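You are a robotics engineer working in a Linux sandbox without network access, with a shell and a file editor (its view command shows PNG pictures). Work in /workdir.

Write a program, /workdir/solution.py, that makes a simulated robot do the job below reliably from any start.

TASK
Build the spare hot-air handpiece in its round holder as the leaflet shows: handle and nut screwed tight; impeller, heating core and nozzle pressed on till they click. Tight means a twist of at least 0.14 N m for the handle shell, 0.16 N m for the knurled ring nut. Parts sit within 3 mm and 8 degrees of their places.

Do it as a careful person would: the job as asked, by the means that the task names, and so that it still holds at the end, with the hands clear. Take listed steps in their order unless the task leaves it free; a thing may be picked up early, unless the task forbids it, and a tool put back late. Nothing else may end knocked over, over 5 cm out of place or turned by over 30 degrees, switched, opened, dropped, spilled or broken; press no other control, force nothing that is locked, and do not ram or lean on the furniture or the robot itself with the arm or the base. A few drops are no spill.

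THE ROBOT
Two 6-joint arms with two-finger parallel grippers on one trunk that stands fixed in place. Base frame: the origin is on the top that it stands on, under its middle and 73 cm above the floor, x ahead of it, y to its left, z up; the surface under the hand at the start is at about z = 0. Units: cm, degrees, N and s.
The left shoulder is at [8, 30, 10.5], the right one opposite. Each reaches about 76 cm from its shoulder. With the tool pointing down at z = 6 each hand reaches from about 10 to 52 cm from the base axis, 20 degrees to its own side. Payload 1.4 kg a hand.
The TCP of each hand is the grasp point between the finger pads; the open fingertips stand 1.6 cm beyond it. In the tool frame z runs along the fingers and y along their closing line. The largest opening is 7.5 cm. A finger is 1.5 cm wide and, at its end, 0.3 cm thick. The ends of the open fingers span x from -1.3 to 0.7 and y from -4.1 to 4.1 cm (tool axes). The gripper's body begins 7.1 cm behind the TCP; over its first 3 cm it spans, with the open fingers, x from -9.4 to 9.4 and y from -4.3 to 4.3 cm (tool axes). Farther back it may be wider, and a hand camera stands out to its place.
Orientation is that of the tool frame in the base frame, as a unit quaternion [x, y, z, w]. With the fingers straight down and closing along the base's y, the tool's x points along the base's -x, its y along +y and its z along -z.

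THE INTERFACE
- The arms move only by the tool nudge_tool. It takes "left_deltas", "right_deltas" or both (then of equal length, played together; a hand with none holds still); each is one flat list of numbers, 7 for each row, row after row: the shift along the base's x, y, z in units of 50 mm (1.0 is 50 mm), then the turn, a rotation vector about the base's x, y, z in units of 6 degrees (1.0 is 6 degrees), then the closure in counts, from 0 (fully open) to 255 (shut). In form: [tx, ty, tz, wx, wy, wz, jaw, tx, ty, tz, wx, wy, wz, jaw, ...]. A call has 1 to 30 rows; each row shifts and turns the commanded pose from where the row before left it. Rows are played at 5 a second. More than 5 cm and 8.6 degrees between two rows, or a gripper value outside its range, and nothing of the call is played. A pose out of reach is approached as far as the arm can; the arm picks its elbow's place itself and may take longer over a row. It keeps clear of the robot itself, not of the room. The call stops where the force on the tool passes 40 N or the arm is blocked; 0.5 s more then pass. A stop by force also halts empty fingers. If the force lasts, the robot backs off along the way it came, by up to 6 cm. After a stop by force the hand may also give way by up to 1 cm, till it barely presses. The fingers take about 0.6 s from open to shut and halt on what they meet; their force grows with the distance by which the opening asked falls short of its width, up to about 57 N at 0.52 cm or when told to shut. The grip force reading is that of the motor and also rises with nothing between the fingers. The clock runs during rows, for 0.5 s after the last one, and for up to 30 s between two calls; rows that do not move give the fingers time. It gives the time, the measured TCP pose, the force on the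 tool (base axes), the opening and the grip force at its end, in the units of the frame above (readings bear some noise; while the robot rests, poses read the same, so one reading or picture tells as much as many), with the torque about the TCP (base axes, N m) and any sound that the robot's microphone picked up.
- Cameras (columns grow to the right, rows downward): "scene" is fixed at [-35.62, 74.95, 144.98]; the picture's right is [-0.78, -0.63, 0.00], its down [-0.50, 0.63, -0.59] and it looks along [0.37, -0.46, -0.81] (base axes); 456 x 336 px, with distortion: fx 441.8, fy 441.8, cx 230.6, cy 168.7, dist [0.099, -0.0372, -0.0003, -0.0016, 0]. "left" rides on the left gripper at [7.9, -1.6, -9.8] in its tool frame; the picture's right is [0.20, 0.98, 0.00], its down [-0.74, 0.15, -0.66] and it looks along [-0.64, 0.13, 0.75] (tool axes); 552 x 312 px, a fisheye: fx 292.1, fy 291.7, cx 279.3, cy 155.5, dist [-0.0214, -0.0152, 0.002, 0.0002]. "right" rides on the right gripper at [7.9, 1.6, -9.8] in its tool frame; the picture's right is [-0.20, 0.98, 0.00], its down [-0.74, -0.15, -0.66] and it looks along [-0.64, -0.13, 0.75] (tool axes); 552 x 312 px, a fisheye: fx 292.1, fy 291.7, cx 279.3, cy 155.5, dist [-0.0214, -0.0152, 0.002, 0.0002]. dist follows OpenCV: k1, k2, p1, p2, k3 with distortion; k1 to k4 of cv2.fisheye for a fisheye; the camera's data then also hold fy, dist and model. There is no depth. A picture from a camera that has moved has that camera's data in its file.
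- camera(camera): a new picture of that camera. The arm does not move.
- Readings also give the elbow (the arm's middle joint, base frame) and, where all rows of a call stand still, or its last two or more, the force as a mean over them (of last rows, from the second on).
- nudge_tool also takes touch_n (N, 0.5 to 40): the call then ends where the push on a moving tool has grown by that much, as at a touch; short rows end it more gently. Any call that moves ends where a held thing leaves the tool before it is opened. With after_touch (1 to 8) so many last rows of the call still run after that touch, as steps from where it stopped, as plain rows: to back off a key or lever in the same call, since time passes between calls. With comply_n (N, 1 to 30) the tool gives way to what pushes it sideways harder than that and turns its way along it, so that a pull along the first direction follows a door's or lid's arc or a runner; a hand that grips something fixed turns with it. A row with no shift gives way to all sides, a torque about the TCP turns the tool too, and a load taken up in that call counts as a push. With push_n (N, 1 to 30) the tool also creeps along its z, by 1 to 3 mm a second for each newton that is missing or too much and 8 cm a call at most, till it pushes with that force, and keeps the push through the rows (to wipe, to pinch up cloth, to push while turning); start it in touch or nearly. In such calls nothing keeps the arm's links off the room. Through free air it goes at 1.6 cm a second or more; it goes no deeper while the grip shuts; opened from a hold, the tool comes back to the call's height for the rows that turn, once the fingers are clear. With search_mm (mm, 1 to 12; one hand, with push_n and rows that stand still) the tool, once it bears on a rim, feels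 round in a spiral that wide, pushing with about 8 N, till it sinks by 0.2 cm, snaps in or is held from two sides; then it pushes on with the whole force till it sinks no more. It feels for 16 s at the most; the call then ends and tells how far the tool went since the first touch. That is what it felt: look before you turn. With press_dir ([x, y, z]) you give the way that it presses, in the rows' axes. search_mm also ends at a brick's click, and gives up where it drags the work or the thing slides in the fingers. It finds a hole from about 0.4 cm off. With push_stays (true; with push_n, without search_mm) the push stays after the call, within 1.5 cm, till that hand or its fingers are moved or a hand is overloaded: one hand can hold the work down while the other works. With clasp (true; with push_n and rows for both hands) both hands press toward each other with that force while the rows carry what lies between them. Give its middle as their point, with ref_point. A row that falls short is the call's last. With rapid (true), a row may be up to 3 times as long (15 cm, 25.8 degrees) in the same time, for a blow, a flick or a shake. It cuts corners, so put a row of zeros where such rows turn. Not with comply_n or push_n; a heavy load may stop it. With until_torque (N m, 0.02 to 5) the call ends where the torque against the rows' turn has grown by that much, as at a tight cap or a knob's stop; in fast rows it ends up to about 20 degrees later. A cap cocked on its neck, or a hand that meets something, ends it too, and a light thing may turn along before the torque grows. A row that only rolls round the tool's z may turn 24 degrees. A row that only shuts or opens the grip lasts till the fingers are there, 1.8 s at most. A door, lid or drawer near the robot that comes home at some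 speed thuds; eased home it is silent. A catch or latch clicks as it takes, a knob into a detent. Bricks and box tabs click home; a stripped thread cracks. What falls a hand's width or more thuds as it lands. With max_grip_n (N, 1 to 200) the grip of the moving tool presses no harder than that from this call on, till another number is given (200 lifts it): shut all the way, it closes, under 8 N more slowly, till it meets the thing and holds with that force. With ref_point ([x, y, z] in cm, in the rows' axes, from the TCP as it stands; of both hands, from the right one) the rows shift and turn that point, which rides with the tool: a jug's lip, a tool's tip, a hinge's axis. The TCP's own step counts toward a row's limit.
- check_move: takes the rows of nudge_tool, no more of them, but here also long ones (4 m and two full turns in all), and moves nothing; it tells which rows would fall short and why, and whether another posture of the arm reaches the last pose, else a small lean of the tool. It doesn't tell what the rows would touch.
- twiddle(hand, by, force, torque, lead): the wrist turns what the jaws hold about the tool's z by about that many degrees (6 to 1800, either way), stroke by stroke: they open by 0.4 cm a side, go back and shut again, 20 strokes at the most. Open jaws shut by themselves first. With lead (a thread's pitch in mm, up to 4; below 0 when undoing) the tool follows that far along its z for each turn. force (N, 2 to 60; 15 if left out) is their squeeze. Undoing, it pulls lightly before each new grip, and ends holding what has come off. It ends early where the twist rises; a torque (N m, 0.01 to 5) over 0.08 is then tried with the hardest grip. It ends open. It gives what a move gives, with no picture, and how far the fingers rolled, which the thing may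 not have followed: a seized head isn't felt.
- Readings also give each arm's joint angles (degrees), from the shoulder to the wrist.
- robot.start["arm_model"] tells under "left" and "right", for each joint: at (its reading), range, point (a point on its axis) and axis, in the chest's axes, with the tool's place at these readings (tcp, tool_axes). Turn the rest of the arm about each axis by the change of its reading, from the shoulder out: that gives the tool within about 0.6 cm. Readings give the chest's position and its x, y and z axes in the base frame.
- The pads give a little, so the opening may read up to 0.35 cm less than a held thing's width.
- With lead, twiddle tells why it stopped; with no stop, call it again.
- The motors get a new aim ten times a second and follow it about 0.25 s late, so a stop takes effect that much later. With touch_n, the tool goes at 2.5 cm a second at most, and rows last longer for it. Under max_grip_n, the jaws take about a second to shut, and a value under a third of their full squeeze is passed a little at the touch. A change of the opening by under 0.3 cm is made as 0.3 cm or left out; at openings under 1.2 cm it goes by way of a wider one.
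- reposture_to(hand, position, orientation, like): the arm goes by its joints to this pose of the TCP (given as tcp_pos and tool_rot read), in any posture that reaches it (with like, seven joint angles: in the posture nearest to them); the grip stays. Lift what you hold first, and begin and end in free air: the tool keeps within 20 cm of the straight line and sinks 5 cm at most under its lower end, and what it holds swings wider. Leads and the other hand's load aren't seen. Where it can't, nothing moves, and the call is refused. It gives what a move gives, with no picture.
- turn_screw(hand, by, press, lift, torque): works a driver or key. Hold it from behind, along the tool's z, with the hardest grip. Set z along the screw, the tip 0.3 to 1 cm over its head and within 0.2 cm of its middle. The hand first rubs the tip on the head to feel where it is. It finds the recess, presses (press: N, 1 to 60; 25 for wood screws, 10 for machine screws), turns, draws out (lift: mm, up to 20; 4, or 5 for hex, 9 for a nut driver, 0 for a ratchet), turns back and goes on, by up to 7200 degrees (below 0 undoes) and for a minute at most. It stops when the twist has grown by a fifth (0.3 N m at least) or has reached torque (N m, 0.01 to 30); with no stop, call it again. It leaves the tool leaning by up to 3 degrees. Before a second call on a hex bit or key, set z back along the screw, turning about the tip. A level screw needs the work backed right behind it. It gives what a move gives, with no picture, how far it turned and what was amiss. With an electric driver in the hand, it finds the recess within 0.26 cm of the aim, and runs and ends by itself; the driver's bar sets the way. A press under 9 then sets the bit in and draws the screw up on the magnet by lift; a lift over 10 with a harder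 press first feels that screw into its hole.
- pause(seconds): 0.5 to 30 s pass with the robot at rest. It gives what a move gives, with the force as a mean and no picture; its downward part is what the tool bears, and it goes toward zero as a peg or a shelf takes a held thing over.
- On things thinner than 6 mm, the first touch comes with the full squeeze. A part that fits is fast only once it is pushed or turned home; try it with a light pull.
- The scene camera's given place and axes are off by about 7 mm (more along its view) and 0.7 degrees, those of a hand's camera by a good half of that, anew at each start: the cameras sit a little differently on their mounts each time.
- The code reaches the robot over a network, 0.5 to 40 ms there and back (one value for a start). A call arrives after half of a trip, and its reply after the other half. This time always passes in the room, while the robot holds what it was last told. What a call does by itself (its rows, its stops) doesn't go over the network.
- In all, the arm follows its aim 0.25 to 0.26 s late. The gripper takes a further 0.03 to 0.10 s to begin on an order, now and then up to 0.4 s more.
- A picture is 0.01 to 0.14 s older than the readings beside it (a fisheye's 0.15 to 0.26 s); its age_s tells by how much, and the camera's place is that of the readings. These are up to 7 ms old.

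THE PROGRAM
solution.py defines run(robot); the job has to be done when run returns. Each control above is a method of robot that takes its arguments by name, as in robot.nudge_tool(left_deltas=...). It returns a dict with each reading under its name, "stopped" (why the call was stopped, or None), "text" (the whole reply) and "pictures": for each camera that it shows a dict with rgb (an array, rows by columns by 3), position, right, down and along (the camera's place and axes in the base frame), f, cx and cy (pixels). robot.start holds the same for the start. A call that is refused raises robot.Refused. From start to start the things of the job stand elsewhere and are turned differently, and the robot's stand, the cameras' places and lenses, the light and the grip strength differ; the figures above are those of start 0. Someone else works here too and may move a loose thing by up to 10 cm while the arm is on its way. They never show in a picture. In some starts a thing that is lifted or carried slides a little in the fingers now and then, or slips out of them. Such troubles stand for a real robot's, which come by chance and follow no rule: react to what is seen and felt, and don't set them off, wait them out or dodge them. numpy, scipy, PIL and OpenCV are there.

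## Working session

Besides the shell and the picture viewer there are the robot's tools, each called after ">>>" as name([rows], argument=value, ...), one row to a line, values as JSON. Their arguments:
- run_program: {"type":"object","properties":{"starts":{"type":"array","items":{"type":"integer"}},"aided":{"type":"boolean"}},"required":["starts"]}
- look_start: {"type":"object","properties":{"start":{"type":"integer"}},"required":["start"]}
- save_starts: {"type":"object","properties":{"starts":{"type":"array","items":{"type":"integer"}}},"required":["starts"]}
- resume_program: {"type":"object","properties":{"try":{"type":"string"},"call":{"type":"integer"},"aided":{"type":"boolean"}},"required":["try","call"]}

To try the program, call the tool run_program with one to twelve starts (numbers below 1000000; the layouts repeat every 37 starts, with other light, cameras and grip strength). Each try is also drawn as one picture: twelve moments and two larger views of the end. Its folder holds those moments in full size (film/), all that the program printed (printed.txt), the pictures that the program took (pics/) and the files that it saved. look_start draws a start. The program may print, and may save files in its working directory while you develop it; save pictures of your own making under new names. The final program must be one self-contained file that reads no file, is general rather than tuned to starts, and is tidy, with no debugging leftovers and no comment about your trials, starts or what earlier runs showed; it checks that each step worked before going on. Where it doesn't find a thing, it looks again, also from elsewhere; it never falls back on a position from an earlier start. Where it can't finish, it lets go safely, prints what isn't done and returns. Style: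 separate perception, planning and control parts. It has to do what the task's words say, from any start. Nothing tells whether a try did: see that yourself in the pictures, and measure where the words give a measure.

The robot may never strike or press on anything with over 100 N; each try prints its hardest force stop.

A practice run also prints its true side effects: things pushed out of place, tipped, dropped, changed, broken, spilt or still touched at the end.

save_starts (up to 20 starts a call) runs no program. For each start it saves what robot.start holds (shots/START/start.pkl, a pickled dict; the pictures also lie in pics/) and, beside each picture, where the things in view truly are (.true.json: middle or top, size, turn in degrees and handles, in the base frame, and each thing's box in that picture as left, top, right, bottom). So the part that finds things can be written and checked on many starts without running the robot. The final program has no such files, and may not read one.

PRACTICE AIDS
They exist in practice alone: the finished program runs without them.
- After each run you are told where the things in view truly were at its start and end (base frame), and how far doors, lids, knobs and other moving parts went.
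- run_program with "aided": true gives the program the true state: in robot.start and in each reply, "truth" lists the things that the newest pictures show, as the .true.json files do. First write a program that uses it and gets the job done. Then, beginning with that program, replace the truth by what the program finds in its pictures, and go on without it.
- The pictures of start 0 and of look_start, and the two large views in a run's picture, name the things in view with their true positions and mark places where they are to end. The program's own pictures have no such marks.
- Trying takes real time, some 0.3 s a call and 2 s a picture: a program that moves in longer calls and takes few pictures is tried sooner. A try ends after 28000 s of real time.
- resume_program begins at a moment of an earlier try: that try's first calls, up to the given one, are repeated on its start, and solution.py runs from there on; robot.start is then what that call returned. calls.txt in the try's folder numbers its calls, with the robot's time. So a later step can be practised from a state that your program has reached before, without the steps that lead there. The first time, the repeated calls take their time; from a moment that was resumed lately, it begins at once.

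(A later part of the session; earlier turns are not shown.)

View /workdir/view/a.png

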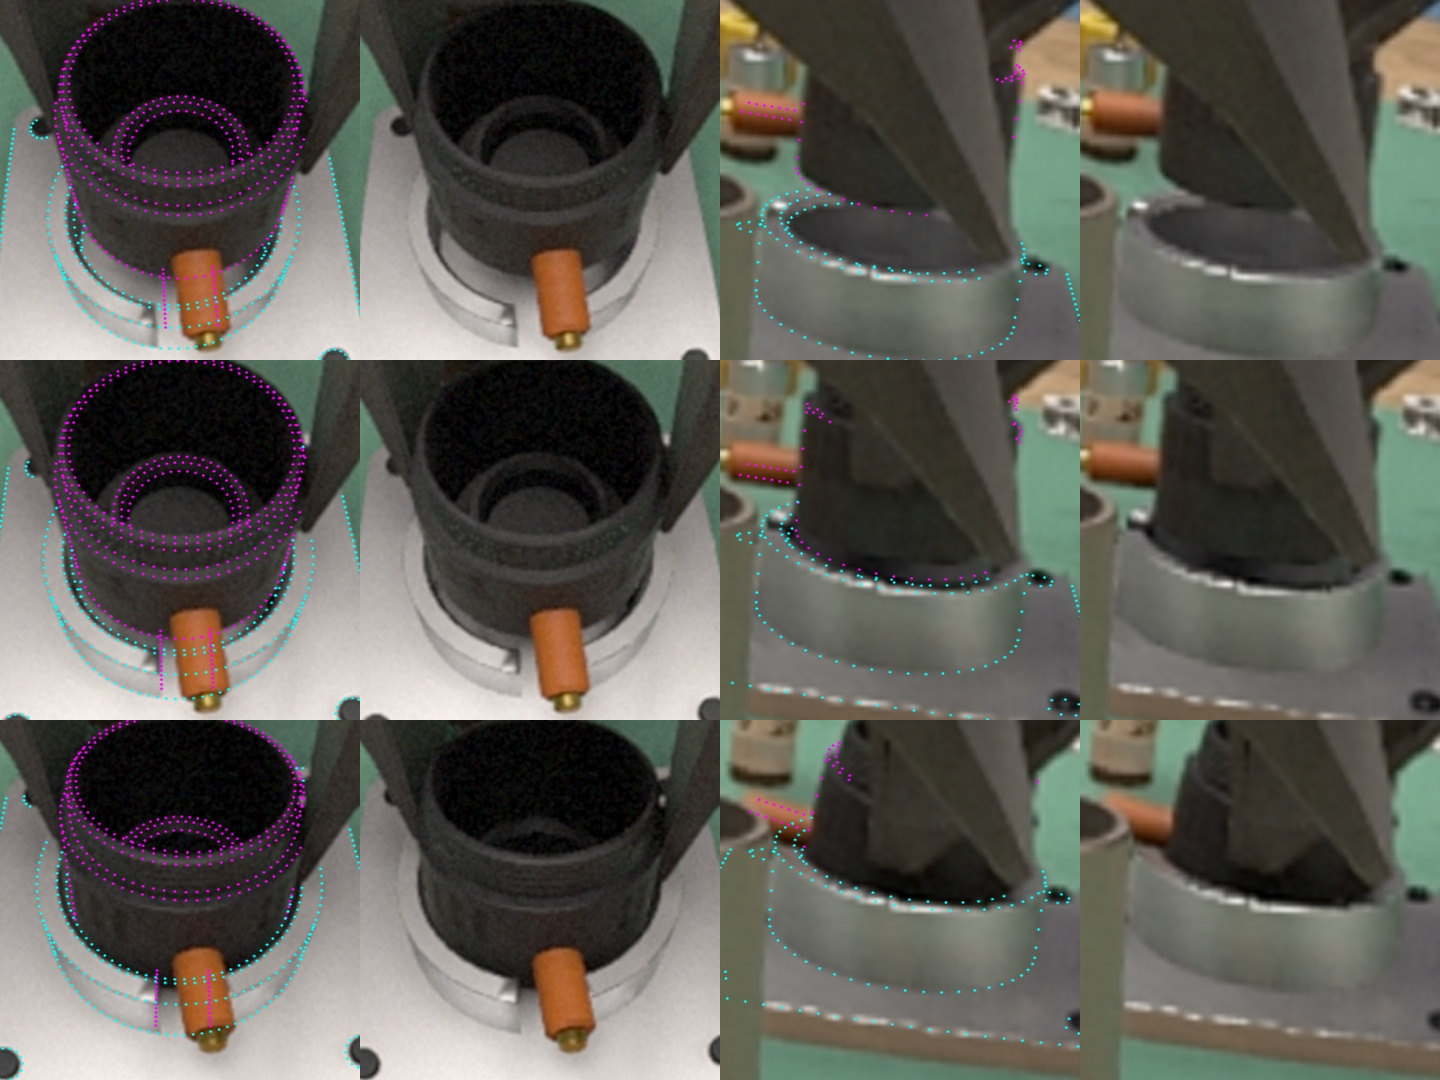

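```bash
cd /workdir; wc -l src/*.py dev/*.py; cat src/a_geometry.py
```

```text
   438 src/a_geometry.py
   430 src/b_perception.py
   305 src/c_search.py
   592 src/d_planning.py
   175 src/e_control.py
   531 src/f_job.py
    88 dev/aid.py
    35 dev/ba1.py
    31 dev/base.py
    40 dev/base2.py
    14 dev/c1.py
    12 dev/cam.py
    28 dev/cm.py
    14 dev/crops.py
    12 dev/e1.py
    23 dev/e2.py
    27 dev/err1.py
    29 dev/fing.py
    14 dev/fing2.py
    46 dev/fing3.py
   161 dev/fit0.py
    11 dev/full.py
    13 dev/h1.py
    18 dev/k1.py
    34 dev/kin.py
    16 dev/leaf.py
    39 dev/lib.py
   119 dev/m0.py
    47 dev/m1.py
    17 dev/m2.py
    19 dev/m3.py
    13 dev/mk.py
     5 dev/mont.py
    44 dev/p1.py
    16 dev/p2.py
    12 dev/p3.py
    14 dev/p4.py
    14 dev/p5.py
    25 dev/sc1.py
    16 dev/sc2.py
    18 dev/sc3.py
    22 dev/sc4.py
    25 dev/sc5.py
    28 dev/sc6.py
    24 dev/sh1.py
    51 dev/sh2.py
    13 dev/show.py
    11 dev/strokes.py
    42 dev/sv.py
    24 dev/t.py
    55 dev/t1.py
     8 dev/t10.py
    27 dev/t11.py
    17 dev/t12.py
    10 dev/t13.py
    11 dev/t14.py
     9 dev/t15.py
    22 dev/t2.py
    21 dev/t3.py
    12 dev/t4.py
     9 dev/t5.py
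    22 dev/t6.py
     9 dev/t7.py
     6 dev/t8.py
    11 dev/t9.py
    11 dev/tab.py
     9 dev/v1.py
    19 dev/v2.py
  4083 total
"""Builds the spare hot-air handpiece in its holder, step by step as the leaflet shows.

The file has four parts: geometry (the robot and the parts), perception, planning and control.
Lengths are in cm, angles in radians unless a name says otherwise, poses are 4 x 4 matrices in the base frame.
"""
import contextlib
import functools
import itertools
from collections import namedtuple

import cv2
import numpy as np
from scipy.optimize import least_squares
from scipy.spatial import ConvexHull
from scipy.spatial.transform import Rotation

# ======================================================================================================================
# Geometry: poses, the arms, the hands and the parts
# ======================================================================================================================

DEG = np.pi / 180
EX, EY, EZ = np.eye(3)
SIDES = ("left", "right")


def unit(v):
    return v / (np.linalg.norm(v, axis=-1, keepdims=True) + 1e-12)


def wrap(angle):
    return (angle + np.pi) % (2 * np.pi) - np.pi


def heading(angle):
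    return np.stack([np.cos(angle), np.sin(angle), np.zeros_like(angle, dtype=float)], -1)


def azimuth(v):
    return np.arctan2(v[..., 1], v[..., 0])


def turn(rotvec):
    return Rotation.from_rotvec(rotvec).as_matrix()


def rotvec_of(matrix):
    return Rotation.from_matrix(matrix).as_rotvec()


def about(axis, angle):
    """Rotation matrices about a base axis (0, 1 or 2), for one angle or many."""
    i, j = (axis + 1) % 3, (axis + 2) % 3
    m = np.zeros(np.shape(angle) + (3, 3))
    m[..., axis, axis] = 1
    m[..., i, i] = m[..., j, j] = np.cos(angle)
    m[..., j, i] = np.sin(angle)
    m[..., i, j] = -m[..., j, i]
    return m


def make_pose(position=(0, 0, 0), rotation=np.eye(3)):
    position, rotation = np.asarray(position, float), np.asarray(rotation, float)
    pose = np.zeros(np.broadcast_shapes(position.shape[:-1], rotation.shape[:-2]) + (4, 4))
    pose[..., :3, :3], pose[..., :3, 3], pose[..., 3, 3] = rotation, position, 1
    return pose


def inverse(pose):
    back = np.swapaxes(pose[..., :3, :3], -1, -2)
    return make_pose(-(back @ pose[..., :3, 3:])[..., 0], back)


def to_world(pose, points):
    return points @ np.swapaxes(pose[..., :3, :3], -1, -2) + pose[..., None, :3, 3]


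def to_local(pose, points):
    return (points - pose[:3, 3]) @ pose[:3, :3]


def shifted(pose, shift):
    return make_pose(pose[..., :3, 3] + shift, pose[..., :3, :3])


def nudged(pose, twist):
    """The pose shifted by twist[:3] and turned about its own origin by twist[3:], both in base axes."""
    return make_pose(pose[:3, 3] + twist[:3], turn(twist[3:]) @ pose[:3, :3])


def twist_between(a, b):
    return np.r_[b[:3, 3] - a[:3, 3], rotvec_of(b[:3, :3] @ a[:3, :3].T)]


def swing(a, b):
    """The smallest rotation that takes the unit vector a to b."""
    axis = np.cross(a, b)
    if np.linalg.norm(axis) < 1e-9:
        return np.eye(3) if a @ b > 0 else turn(np.pi * unit(np.cross(a, [0.3, 0.9, 0.1])))
    return turn(unit(axis) * np.arctan2(np.linalg.norm(axis), a @ b))


def angle_between(a, b):
    return np.arccos(np.clip(unit(a) @ unit(b), -1, 1))


TOOL_DOWN = np.diag([-1.0, 1.0, -1.0])
SPINS = make_pose(rotation=about(2, np.arange(24) * 15 * DEG))


class Chain:
    """One arm as its motors see it: a base turn, three parallel pitch joints, a sideways tilt and a roll."""

    USED = [0, 1, 3, 4, 5, 6]
    ZERO_DEG = np.array([0, 0, 90, 90, 90, 0.0])
    AXES = np.array([EZ, EY, EY, EY, EX, EZ])
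    STIFFNESS = np.array([8000, 8000, 8000, 1000, 1000, 1000.0])  # N cm per radian that the command is ahead

    def __init__(self, model, chest):
        points, axes = np.array(model["point"])[self.USED] + chest, unit(np.array(model["axis"])[self.USED])
        tcp = np.array(model["tcp"]) + chest
        for i, angle in enumerate((self.ZERO_DEG - np.array(model["at"])[self.USED]) * DEG):
            r = turn(axes[i] * angle)
            points[i + 1:], axes[i + 1:] = (points[i + 1:] - points[i]) @ r.T + points[i], axes[i + 1:] @ r.T
            tcp = r @ (tcp - points[i]) + points[i]
        sign = np.sign((axes * self.AXES).sum(1))
        self.limits = np.sort(sign[:, None] * (np.array(model["range"])[self.USED] - self.ZERO_DEG[:, None]), 1) * DEG
        self.base = points[0] * [1, 1, 0]
        wrist = np.array([points[3, 0], 0, points[4, 2]])
        flat = [1, 0, 1]
        self.links = np.diff([self.base * flat, points[1] * flat, points[2] * flat, points[3] * flat, wrist, wrist,
                              tcp * flat], axis=0)

    def frames(self, q):
        """The frames that the six joints carry, and the tool's pose last; shape (..., 7, 4, 4)."""
        q = np.asarray(q)
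        rotation, position, out = np.eye(3), self.base, []
        for i, axis in enumerate((2, 1, 1, 1, 0, 2)):
            rotation = rotation @ about(axis, q[..., i])
            out.append(make_pose(position, rotation))
            position = position + rotation @ self.links[i]
        return np.stack(out + [make_pose(position, rotation @ TOOL_DOWN)], -3)

    def tool(self, q):
        return self.frames(q)[..., 6, :, :]

    @classmethod
    def axes_of(cls, frames):
        return (frames[..., :6, :3, :3] @ cls.AXES[..., None])[..., 0]

    def levers(self, q, point):
        """The lever about each joint of a downward force at a point (tool axes)."""
        frames = self.frames(q)
        arms = to_world(frames[..., 6, :, :], np.atleast_2d(point)) - frames[..., :6, :3, 3]
        return (np.cross(arms, -EZ) * self.axes_of(frames)).sum(-1)

    def softness(self, q, point):
        """How far below a point (tool axes) the command has to be for each newton that it presses down with."""
        return (self.levers(q, point) ** 2 / self.STIFFNESS).sum(-1)

    def solve(self, pose):
        """Joint angles for tool poses; a pose beyond the arm's length gives a straight elbow."""
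        rotation = pose[..., :3, :3] @ TOOL_DOWN
        wrist = pose[..., :3, 3] - rotation @ self.links[5] - self.base
        q1 = azimuth(wrist)
        m = about(2, -q1) @ rotation
        pitch = np.arctan2(m[..., 0, 2], m[..., 2, 2])
        q5, q6 = np.arcsin(np.clip(-m[..., 1, 2], -1, 1)), np.arctan2(m[..., 1, 0], m[..., 1, 1])
        x = np.hypot(wrist[..., 0], wrist[..., 1]) - self.links[0, 0] - self.links[3, 2] * np.sin(pitch)
        z = wrist[..., 2] - self.links[0, 2] - self.links[3, 2] * np.cos(pitch)
        upper, fore = np.linalg.norm(self.links[1:3], axis=1)
        lean_upper, lean_fore = np.arctan2(self.links[1:3, 0], self.links[1:3, 2])
        bend = np.arccos(np.clip((x * x + z * z - upper ** 2 - fore ** 2) / (2 * upper * fore), -1, 1))
        q2 = np.arctan2(x, z) - np.arctan2(fore * np.sin(bend), upper + fore * np.cos(bend)) - lean_upper
        q3 = bend + lean_upper - lean_fore
        return np.stack([q1, q2, q3, wrap(pitch - q2 - q3), q5, q6], -1)

    def room(self, q):
        """How far the joint nearest to an end of its range is from it; a nearly straight elbow counts as an end."""
        low = np.maximum(self.limits[:, 0], [-np.inf, -np.inf, -62 * DEG, -np.inf, -np.inf, -np.inf])
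        return np.minimum(q - low, self.limits[:, 1] - q).min(-1)


LINK_RADIUS = 3.6


def link_spheres(frames):
    """The middles of spheres (of LINK_RADIUS) along an arm, from its base to its wrist."""
    joints, spheres = frames[..., :5, :3, 3], []
    for i, count in enumerate((3, 5, 5, 3)):
        share = np.linspace(0, 1, count + 1)[1:, None]
        spheres.append(joints[..., i:i + 1, :] * (1 - share) + joints[..., i + 1:i + 2, :] * share)
    return np.concatenate(spheres, -2)


def box_corners(x, y, z):
    return np.array(list(itertools.product(x, y, z)), float)


class Hull:
    """A convex piece of the hand: its faces hide things, points on its skin are checked for collisions."""

    def __init__(self, corners, spacing):
        self.corners = np.array(corners, float)
        hull = ConvexHull(self.corners)
        self.planes = np.unique(hull.equations.round(5), axis=0)
        skin = []
        for triangle in self.corners[hull.simplices]:
            n = int(np.ceil(np.linalg.norm(triangle - np.roll(triangle, 1, 0), axis=1).max() / (spacing / 2)))
            weights = np.array([(i, j, n - i - j) for i in range(n + 1) for j in range(n + 1 - i)]) / n
            skin.extend(weights @ triangle)
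        kept = self.corners
        for point in skin:
            if np.linalg.norm(kept - point, axis=1).min() > spacing * 0.8:
                kept = np.vstack([kept, point])
        self.skin = kept

    def hides(self, eye, points, margin):
        """Whether the straight lines from the eye to the points pass through the hull, grown by margin."""
        at_eye = self.planes[:, :3] @ eye + self.planes[:, 3] - margin
        rate = (points - eye) @ self.planes[:, :3].T
        cross = -at_eye / np.where(np.abs(rate) < 1e-9, 1e-9, rate)
        return np.where(rate < 0, cross, 0).max(1) < np.minimum(np.where(rate >= 0, cross, 1).min(1), 1)


# A finger in tool axes, with y counted outward from its pad.
FINGER_TIP = Hull([(0.58, 0, 1.58), (-0.67, 0, 1.55), (0.62, 0.24, 1.6), (-0.67, 0.24, 1.55), (0.58, 0.1, -1),
                   (0.6, 0.72, -1), (-2.85, 0.1, -1), (-2.85, 0.72, -1)], 0.5)
FINGER_ROOT = Hull([(0.58, 0.1, -1), (0.6, 0.72, -1), (-2.85, 0.1, -1), (-2.85, 0.72, -1), (0.7, 2.25, -4.9),
                    (-6.3, 2.25, -4.9), (0.7, 2.5, -7.2), (0.6, 0.3, -7.2), (-8.6, 0.3, -7.2), (-8.6, 2.5, -7.2)], 1.3)
FINGER_EDGES = {"outer": [((0.66, 0.21, 1.6), (0.6, 0.715, -1.0)), ((0.6, 0.715, -1.0), (0.68, 2.23, -4.9))],
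                "far": [((-0.67, -0.025, 1.51), (-5.17, 0.19, -3.7)), ((0.54, -0.03, 1.55), (-0.67, -0.025, 1.51))],
                "near": [((0.54, -0.03, 1.55), (0.515, 0.3, -5.3))]}
HAND_BODY = Hull(box_corners((-9.4, 0.9), (-4.6, 4.6), (-6.6, -10)), 2.0)
HAND_WRIST = Hull([(3.1 * np.cos(a) - 4.4, 3.1 * np.sin(a), z) for a in np.arange(8) * np.pi / 4 for z in (-9, -20)], 2.5)
CAMERA_HEAD = {side: Hull(box_corners((6.6, 9.8), (y - 1.9, y + 1.9), (-8.6, -12.6)), 1.8)
               for side, y in zip(SIDES, (-1.6, 1.6))}
CAMERA_STALK = Hull(box_corners((-2, 8), (-1, 1), (-10.6, -12.6)), 2.0)
CAMERA_MOUNT = {side: make_pose((7.865, -1.643 * s, -9.813), Rotation.from_matrix(
    [[0.203 * s, -0.7387, -0.6428], [0.9792, 0.1528 * s, 0.1336 * s], [-0.0005 * s, -0.6565, 0.7543]]).as_matrix())
    for side, s in zip(SIDES, (1, -1))}
OPEN_GAP = 7.5


def finger_frames(gap):
    """From a finger's own axes to the tool's; the second finger is the mirror image of the first."""
    return [make_pose((0, s * gap / 2, 0), np.diag([1, s, 1])) for s in (1, -1)]


class Block:
    """A box, given by the pose of its middle and its half sizes."""

    def __init__(self, pose, half):
        self.pose, self.half = pose, np.array(half, float)
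        self.bounds = pose[:3, 3] + np.outer((-1, 1), np.abs(pose[:3, :3]) @ self.half)

    def distance(self, points):
        beyond = np.abs(to_local(self.pose, points)) - self.half
        return np.linalg.norm(np.maximum(beyond, 0), axis=-1) + np.minimum(beyond.max(-1), 0)


class Shape:
    """A solid of revolution about z, from a profile of (radius, height) corners.

    A part that is not quite round has a block on it, and marks: further edges, as points and tangents.
    """

    CELL = 0.02

    def __init__(self, profile, block=None, marks=None):
        self.profile, self.block, self.marks = np.array(profile, float), block, marks
        self.radius, self.height = self.profile.max(0)
        self.span = self.radius if block is None else np.linalg.norm(np.abs(block.bounds[:, :2]).max(0))
        self.reach = np.hypot(self.span, self.height / 2)
        solid = np.zeros((int(self.height / self.CELL) + 12, int(self.radius / self.CELL) + 8), np.uint8)
        cv2.fillPoly(solid, [np.round((self.profile / self.CELL + (0, 5)) * 16).astype(np.int32)], 1, shift=4)
        self.solid = cv2.erode(solid, np.ones((3, 3), np.uint8), borderValue=1).astype(bool)
        deep = int((self.height - 0.45) / self.CELL) + 5
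        solid[:deep] = np.maximum.accumulate(solid[:deep, ::-1], 1)[:, ::-1]
        self.apart = cv2.distanceTransform(1 - solid, cv2.DIST_L2, 5) * self.CELL

    def distance(self, points):
        """How far points are from the part. Its hollows count as solid, except just inside the top."""
        cell = np.stack([points[..., 2] / self.CELL + 5, np.hypot(points[..., 0], points[..., 1]) / self.CELL], -1)
        inside = np.clip(cell, 0, np.array(self.apart.shape) - 1)
        index = np.round(inside).astype(int)
        distance = np.hypot(self.apart[index[..., 0], index[..., 1]], np.linalg.norm(cell - inside, axis=-1) * self.CELL)
        return distance if self.block is None else np.minimum(distance, self.block.distance(points))

    def skin(self):
        """Points on the outside, about a centimetre apart."""
        spokes = heading(np.arange(10) * np.pi / 5)
        heights = np.linspace(0, self.height, int(self.height / 1.3) + 2)
        points = [self.radius_at(h - 0.1, h + 0.1) * spokes + h * EZ for h in heights]
        if self.block is not None:
            points.append(to_world(self.block.pose, box_corners(*[(-1, 1)] * 3) * self.block.half))
        return np.vstack(points)

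    def bulk(self):
        """Points spread evenly through the solid."""
        heights, radii = ((np.argwhere(self.solid) - (5, 0)) * self.CELL).T
        picks = np.searchsorted(np.cumsum(radii) / radii.sum(), np.linspace(0.01, 0.99, 80))
        return radii[picks, None] * heading(np.arange(80) * 2.4) + heights[picks, None] * EZ

    def hides(self, eye, points):
        """Whether the solid lies between the eye and the points (all in its own frame)."""
        ray = unit(eye - points)
        a = (ray[:, :2] ** 2).sum(1) + 1e-9
        b = (points[:, :2] * ray[:, :2]).sum(1) / a
        root = np.sqrt(np.maximum(b * b - ((points[:, :2] ** 2).sum(1) - self.radius ** 2) / a, 0))
        ends = (np.array([0, self.height]) - points[:, 2:]) / (ray[:, 2:] + 1e-9)
        near = np.maximum(np.maximum(-b - root, ends.min(1)), 0.03)
        far = np.minimum(np.minimum(-b + root, ends.max(1)), np.linalg.norm(eye - points, axis=1))
        hidden = far > near
        steps = near[hidden, None] + (far - near)[hidden, None] * np.linspace(0, 1, 48) ** 1.3
        p = points[hidden, None] + steps[..., None] * ray[hidden, None]
        rows = np.clip(p[..., 2] / self.CELL + 5.5, 0, len(self.solid) - 1).astype(int)
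        columns = np.minimum(np.hypot(p[..., 0], p[..., 1]) / self.CELL + 0.5, self.solid.shape[1] - 1).astype(int)
        hidden[hidden] = self.solid[rows, columns].any(1)
        return hidden

    def outline(self, eye, step):
        """Points and tangents on the rims and side contours that the eye can see."""
        points, tangents = [], []
        for before, (r, h), after in zip(np.roll(self.profile, 1, 0), self.profile, np.roll(self.profile, -1, 0)):
            if r < 0.1:
                continue
            dr, dh = after - (r, h)
            if (r - before[0]) * dh - (h - before[1]) * dr > -1e-9 or dh > 0.3:
                count = max(8, int(2 * np.pi * r / step))
                spokes = heading(np.arange(count) * 2 * np.pi / count)
                points.append(r * spokes + h * EZ)
                tangents.append(spokes @ about(2, np.pi / 2).T)
            cosine = (r + dr / dh * (eye[2] - h)) / (np.hypot(eye[0], eye[1]) + 1e-9) if dh > 0.3 else 1
            if abs(cosine) < 1:
                count = max(2, int(dh / step))
                share = (np.arange(count)[:, None] + 0.5) / count
                for spoke in heading(azimuth(eye) + np.array([1, -1]) * np.arccos(cosine)):
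                    points.append((r + share * dr) * spoke + (h + share * dh) * EZ)
                    tangents.append(np.tile(unit(dr * spoke + dh * EZ), (count, 1)))
        if self.marks is not None:
            every = max(1, int(step / 0.2))
            points.append(self.marks[0][::every])
            tangents.append(self.marks[1][::every])
        points, tangents = np.vstack(points), np.vstack(tangents)
        seen = ~self.hides(eye, points)
        return points[seen], tangents[seen]

    def radius_at(self, low, high):
        """The largest radius between two heights."""
        rows = self.solid[max(int(low / self.CELL) + 5, 0):max(int(high / self.CELL) + 6, 1)]
        return (np.flatnonzero(rows.any(0)).max() + 1) * self.CELL if rows.any() else 0.0


def tube(outer, inner, height, chamfer=0.12):
    return [(inner + chamfer, 0), (outer, 0), (outer, height), (inner + chamfer, height), (inner, height - chamfer),
            (inner, chamfer)]


PLATE_HALF, PLATE_TOP, BOLT_OFFSET, BOLT_RADIUS = 5.2, 0.8, 4.2, 0.42
BOLTS = box_corners((-BOLT_OFFSET, BOLT_OFFSET), (-BOLT_OFFSET, BOLT_OFFSET), (PLATE_TOP + 0.03,))


def holder_marks():
    """The edges of the holder's plate and of its four bolt heads."""
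    along = np.arange(-4.2, 4.21, 0.2)[:, None]
    spokes, sides = heading(np.arange(15) * 2 * np.pi / 15), heading(np.arange(4) * np.pi / 2)
    quarter = about(2, np.pi / 2)
    points = [PLATE_HALF * s + along * (quarter @ s) + PLATE_TOP * EZ for s in sides]
    tangents = [np.tile(quarter @ s, (len(along), 1)) for s in sides]
    return (np.vstack(points + [bolt + BOLT_RADIUS * spokes for bolt in BOLTS]),
            np.vstack(tangents + [spokes @ quarter.T] * 4))


STUB_HEIGHT, STUB_RADIUS = 1.2, 0.52


def stub_marks():
    """The two sides of the drum's cable stub, as seen from above."""
    points = box_corners(np.arange(2.9, 4.2, 0.1), (-STUB_RADIUS, STUB_RADIUS), (STUB_HEIGHT,))
    return np.vstack([points[::2], points[1::2]]), np.tile(EX, (len(points), 1))


PROFILES = {
    "holder": [(2.7, 0.8), (3.38, 0.8), (3.38, 2.8), (2.9, 2.8), (2.7, 2.58)],
    "drum": [(0, 0), (2.64, 0), (2.64, 3.15), (2.44, 3.15), (2.44, 3.88), (2.36, 4.0), (2.24, 4.0), (2.2, 0.4),
             (1.55, 0.4), (1.55, 1.42), (1.37, 1.42), (1.22, 1.27), (1.22, 0.4), (0, 0.4)],
    "motor": [(0, 0), (1.19, 0), (1.19, 3.96), (0.42, 4.0), (0.2, 4.05), (0.19, 5.2), (0, 5.2)],
    "damper": [(1.37, 0), (1.95, 0), (2.1, 0.15), (2.1, 2.65), (1.95, 2.8), (1.37, 2.8), (1.22, 2.65), (1.22, 0.15)],
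    "impeller": [(0.2, 0), (1.95, 0), (1.95, 1.4), (1.47, 1.4), (1.47, 0.2), (0.5, 0.2), (0.5, 1.4), (0.2, 1.4)],
    "handle": [(2.55, 0), (2.82, 0), (2.83, 3.4), (2.1, 4.65), (1.7, 4.65), (1.7, 11.2), (1.63, 11.3), (1.63, 12.2),
               (0.3, 12.2), (0.3, 13.1), (0, 13.1), (0, 4), (2.5, 3)],
    "sleeve": tube(2.11, 1.72, 5.0),
    "trim": tube(2.2, 1.72, 1.2),
    "core": [(0.35, 0), (1.01, 0), (1.01, 1.0), (0.7, 1.0), (0.7, 6.3), (0.58, 6.4), (0, 6.4), (0, 1), (0.35, 1)],
    "mica": [(0.74, 0), (1.0, 0), (1.0, 5.0), (0.74, 5.0)],
    "barrel": [(1.06, 0), (1.62, 0), (1.62, 0.2), (1.28, 0.2), (1.28, 7.37), (1.06, 7.4)],
    "insulator": [(1.32, 0), (1.62, 0), (1.62, 0.8), (1.32, 0.8)],
    "nut": [(1.7, 0), (2.13, 0), (2.14, 2.42), (1.92, 2.7), (1.32, 2.7), (1.32, 2.2), (1.7, 2.2)],
    "guard": tube(1.68, 1.32, 3.2, 0.1),
    "nozzle": [(1.35, 0), (1.55, 0), (1.55, 1.35), (0.38, 2.6), (0.38, 3.7), (0, 3.7), (0, 2.2), (1.35, 1.2)],
}
EXTRAS = {"holder": (Block(make_pose((0, 0, PLATE_TOP / 2)), (PLATE_HALF, PLATE_HALF, PLATE_TOP / 2)), holder_marks()),
          "drum": (Block(make_pose((3.6, 0, STUB_HEIGHT)), (1.05, STUB_RADIUS, STUB_RADIUS)), stub_marks())}
SHAPES = {name: Shape(profile, *EXTRAS.get(name, ())) for name, profile in PROFILES.items()}


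def resting(name, tilt):
    """The pose of a part that touches the bench at this tilt (0 is upright), with its middle over the origin."""
    shape, rotation = SHAPES[name], about(1, tilt)
    lowest = (shape.profile @ (-abs(np.sin(tilt)), np.cos(tilt))).min(initial=0)
    return make_pose(-rotation[:, 2] * (shape.height / 2, 0, 0) - lowest * EZ, rotation)


def lying_tilt(name):
    """The tilt at which a part lies on its side: that of the longest flank of its hull."""
    profile = SHAPES[name].profile
    corners = profile[ConvexHull(profile).vertices]
    flanks = np.roll(corners, -1, 0) - corners
    return azimuth(flanks[flanks[:, 1].argmax()])


def lowest_point(name, pose):
    profile, downhill = SHAPES[name].profile, unit(-pose[2, :3] * (1, 1, 0))
    points = to_world(pose, profile[:, :1] * downhill + profile[:, 1:] * EZ)
    return points[points[:, 2].argmin()]


def settled(name, pose):
    """The pose that a part tips into when it is let go just above the bench."""
    tilt = angle_between(pose[:3, 2], EZ)
    tilt = 0 if tilt < 45 * DEG else np.pi if tilt > 150 * DEG else lying_tilt(name)
    pivot, axis = lowest_point(name, pose), np.sin(tilt) * heading(azimuth(pose[:3, 2])) + np.cos(tilt) * EZ
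    pose = make_pose(pivot, swing(pose[:3, 2], axis)) @ make_pose(-pivot) @ pose
    return shifted(pose, -lowest_point(name, pose)[2] * EZ)


LEAFLET_HALF, LEAFLET_LEAN, TRAY_HALF = np.array([4.0, 21, 14.85]), 27 * DEG, np.array([4.0, 5, 0.9])
```

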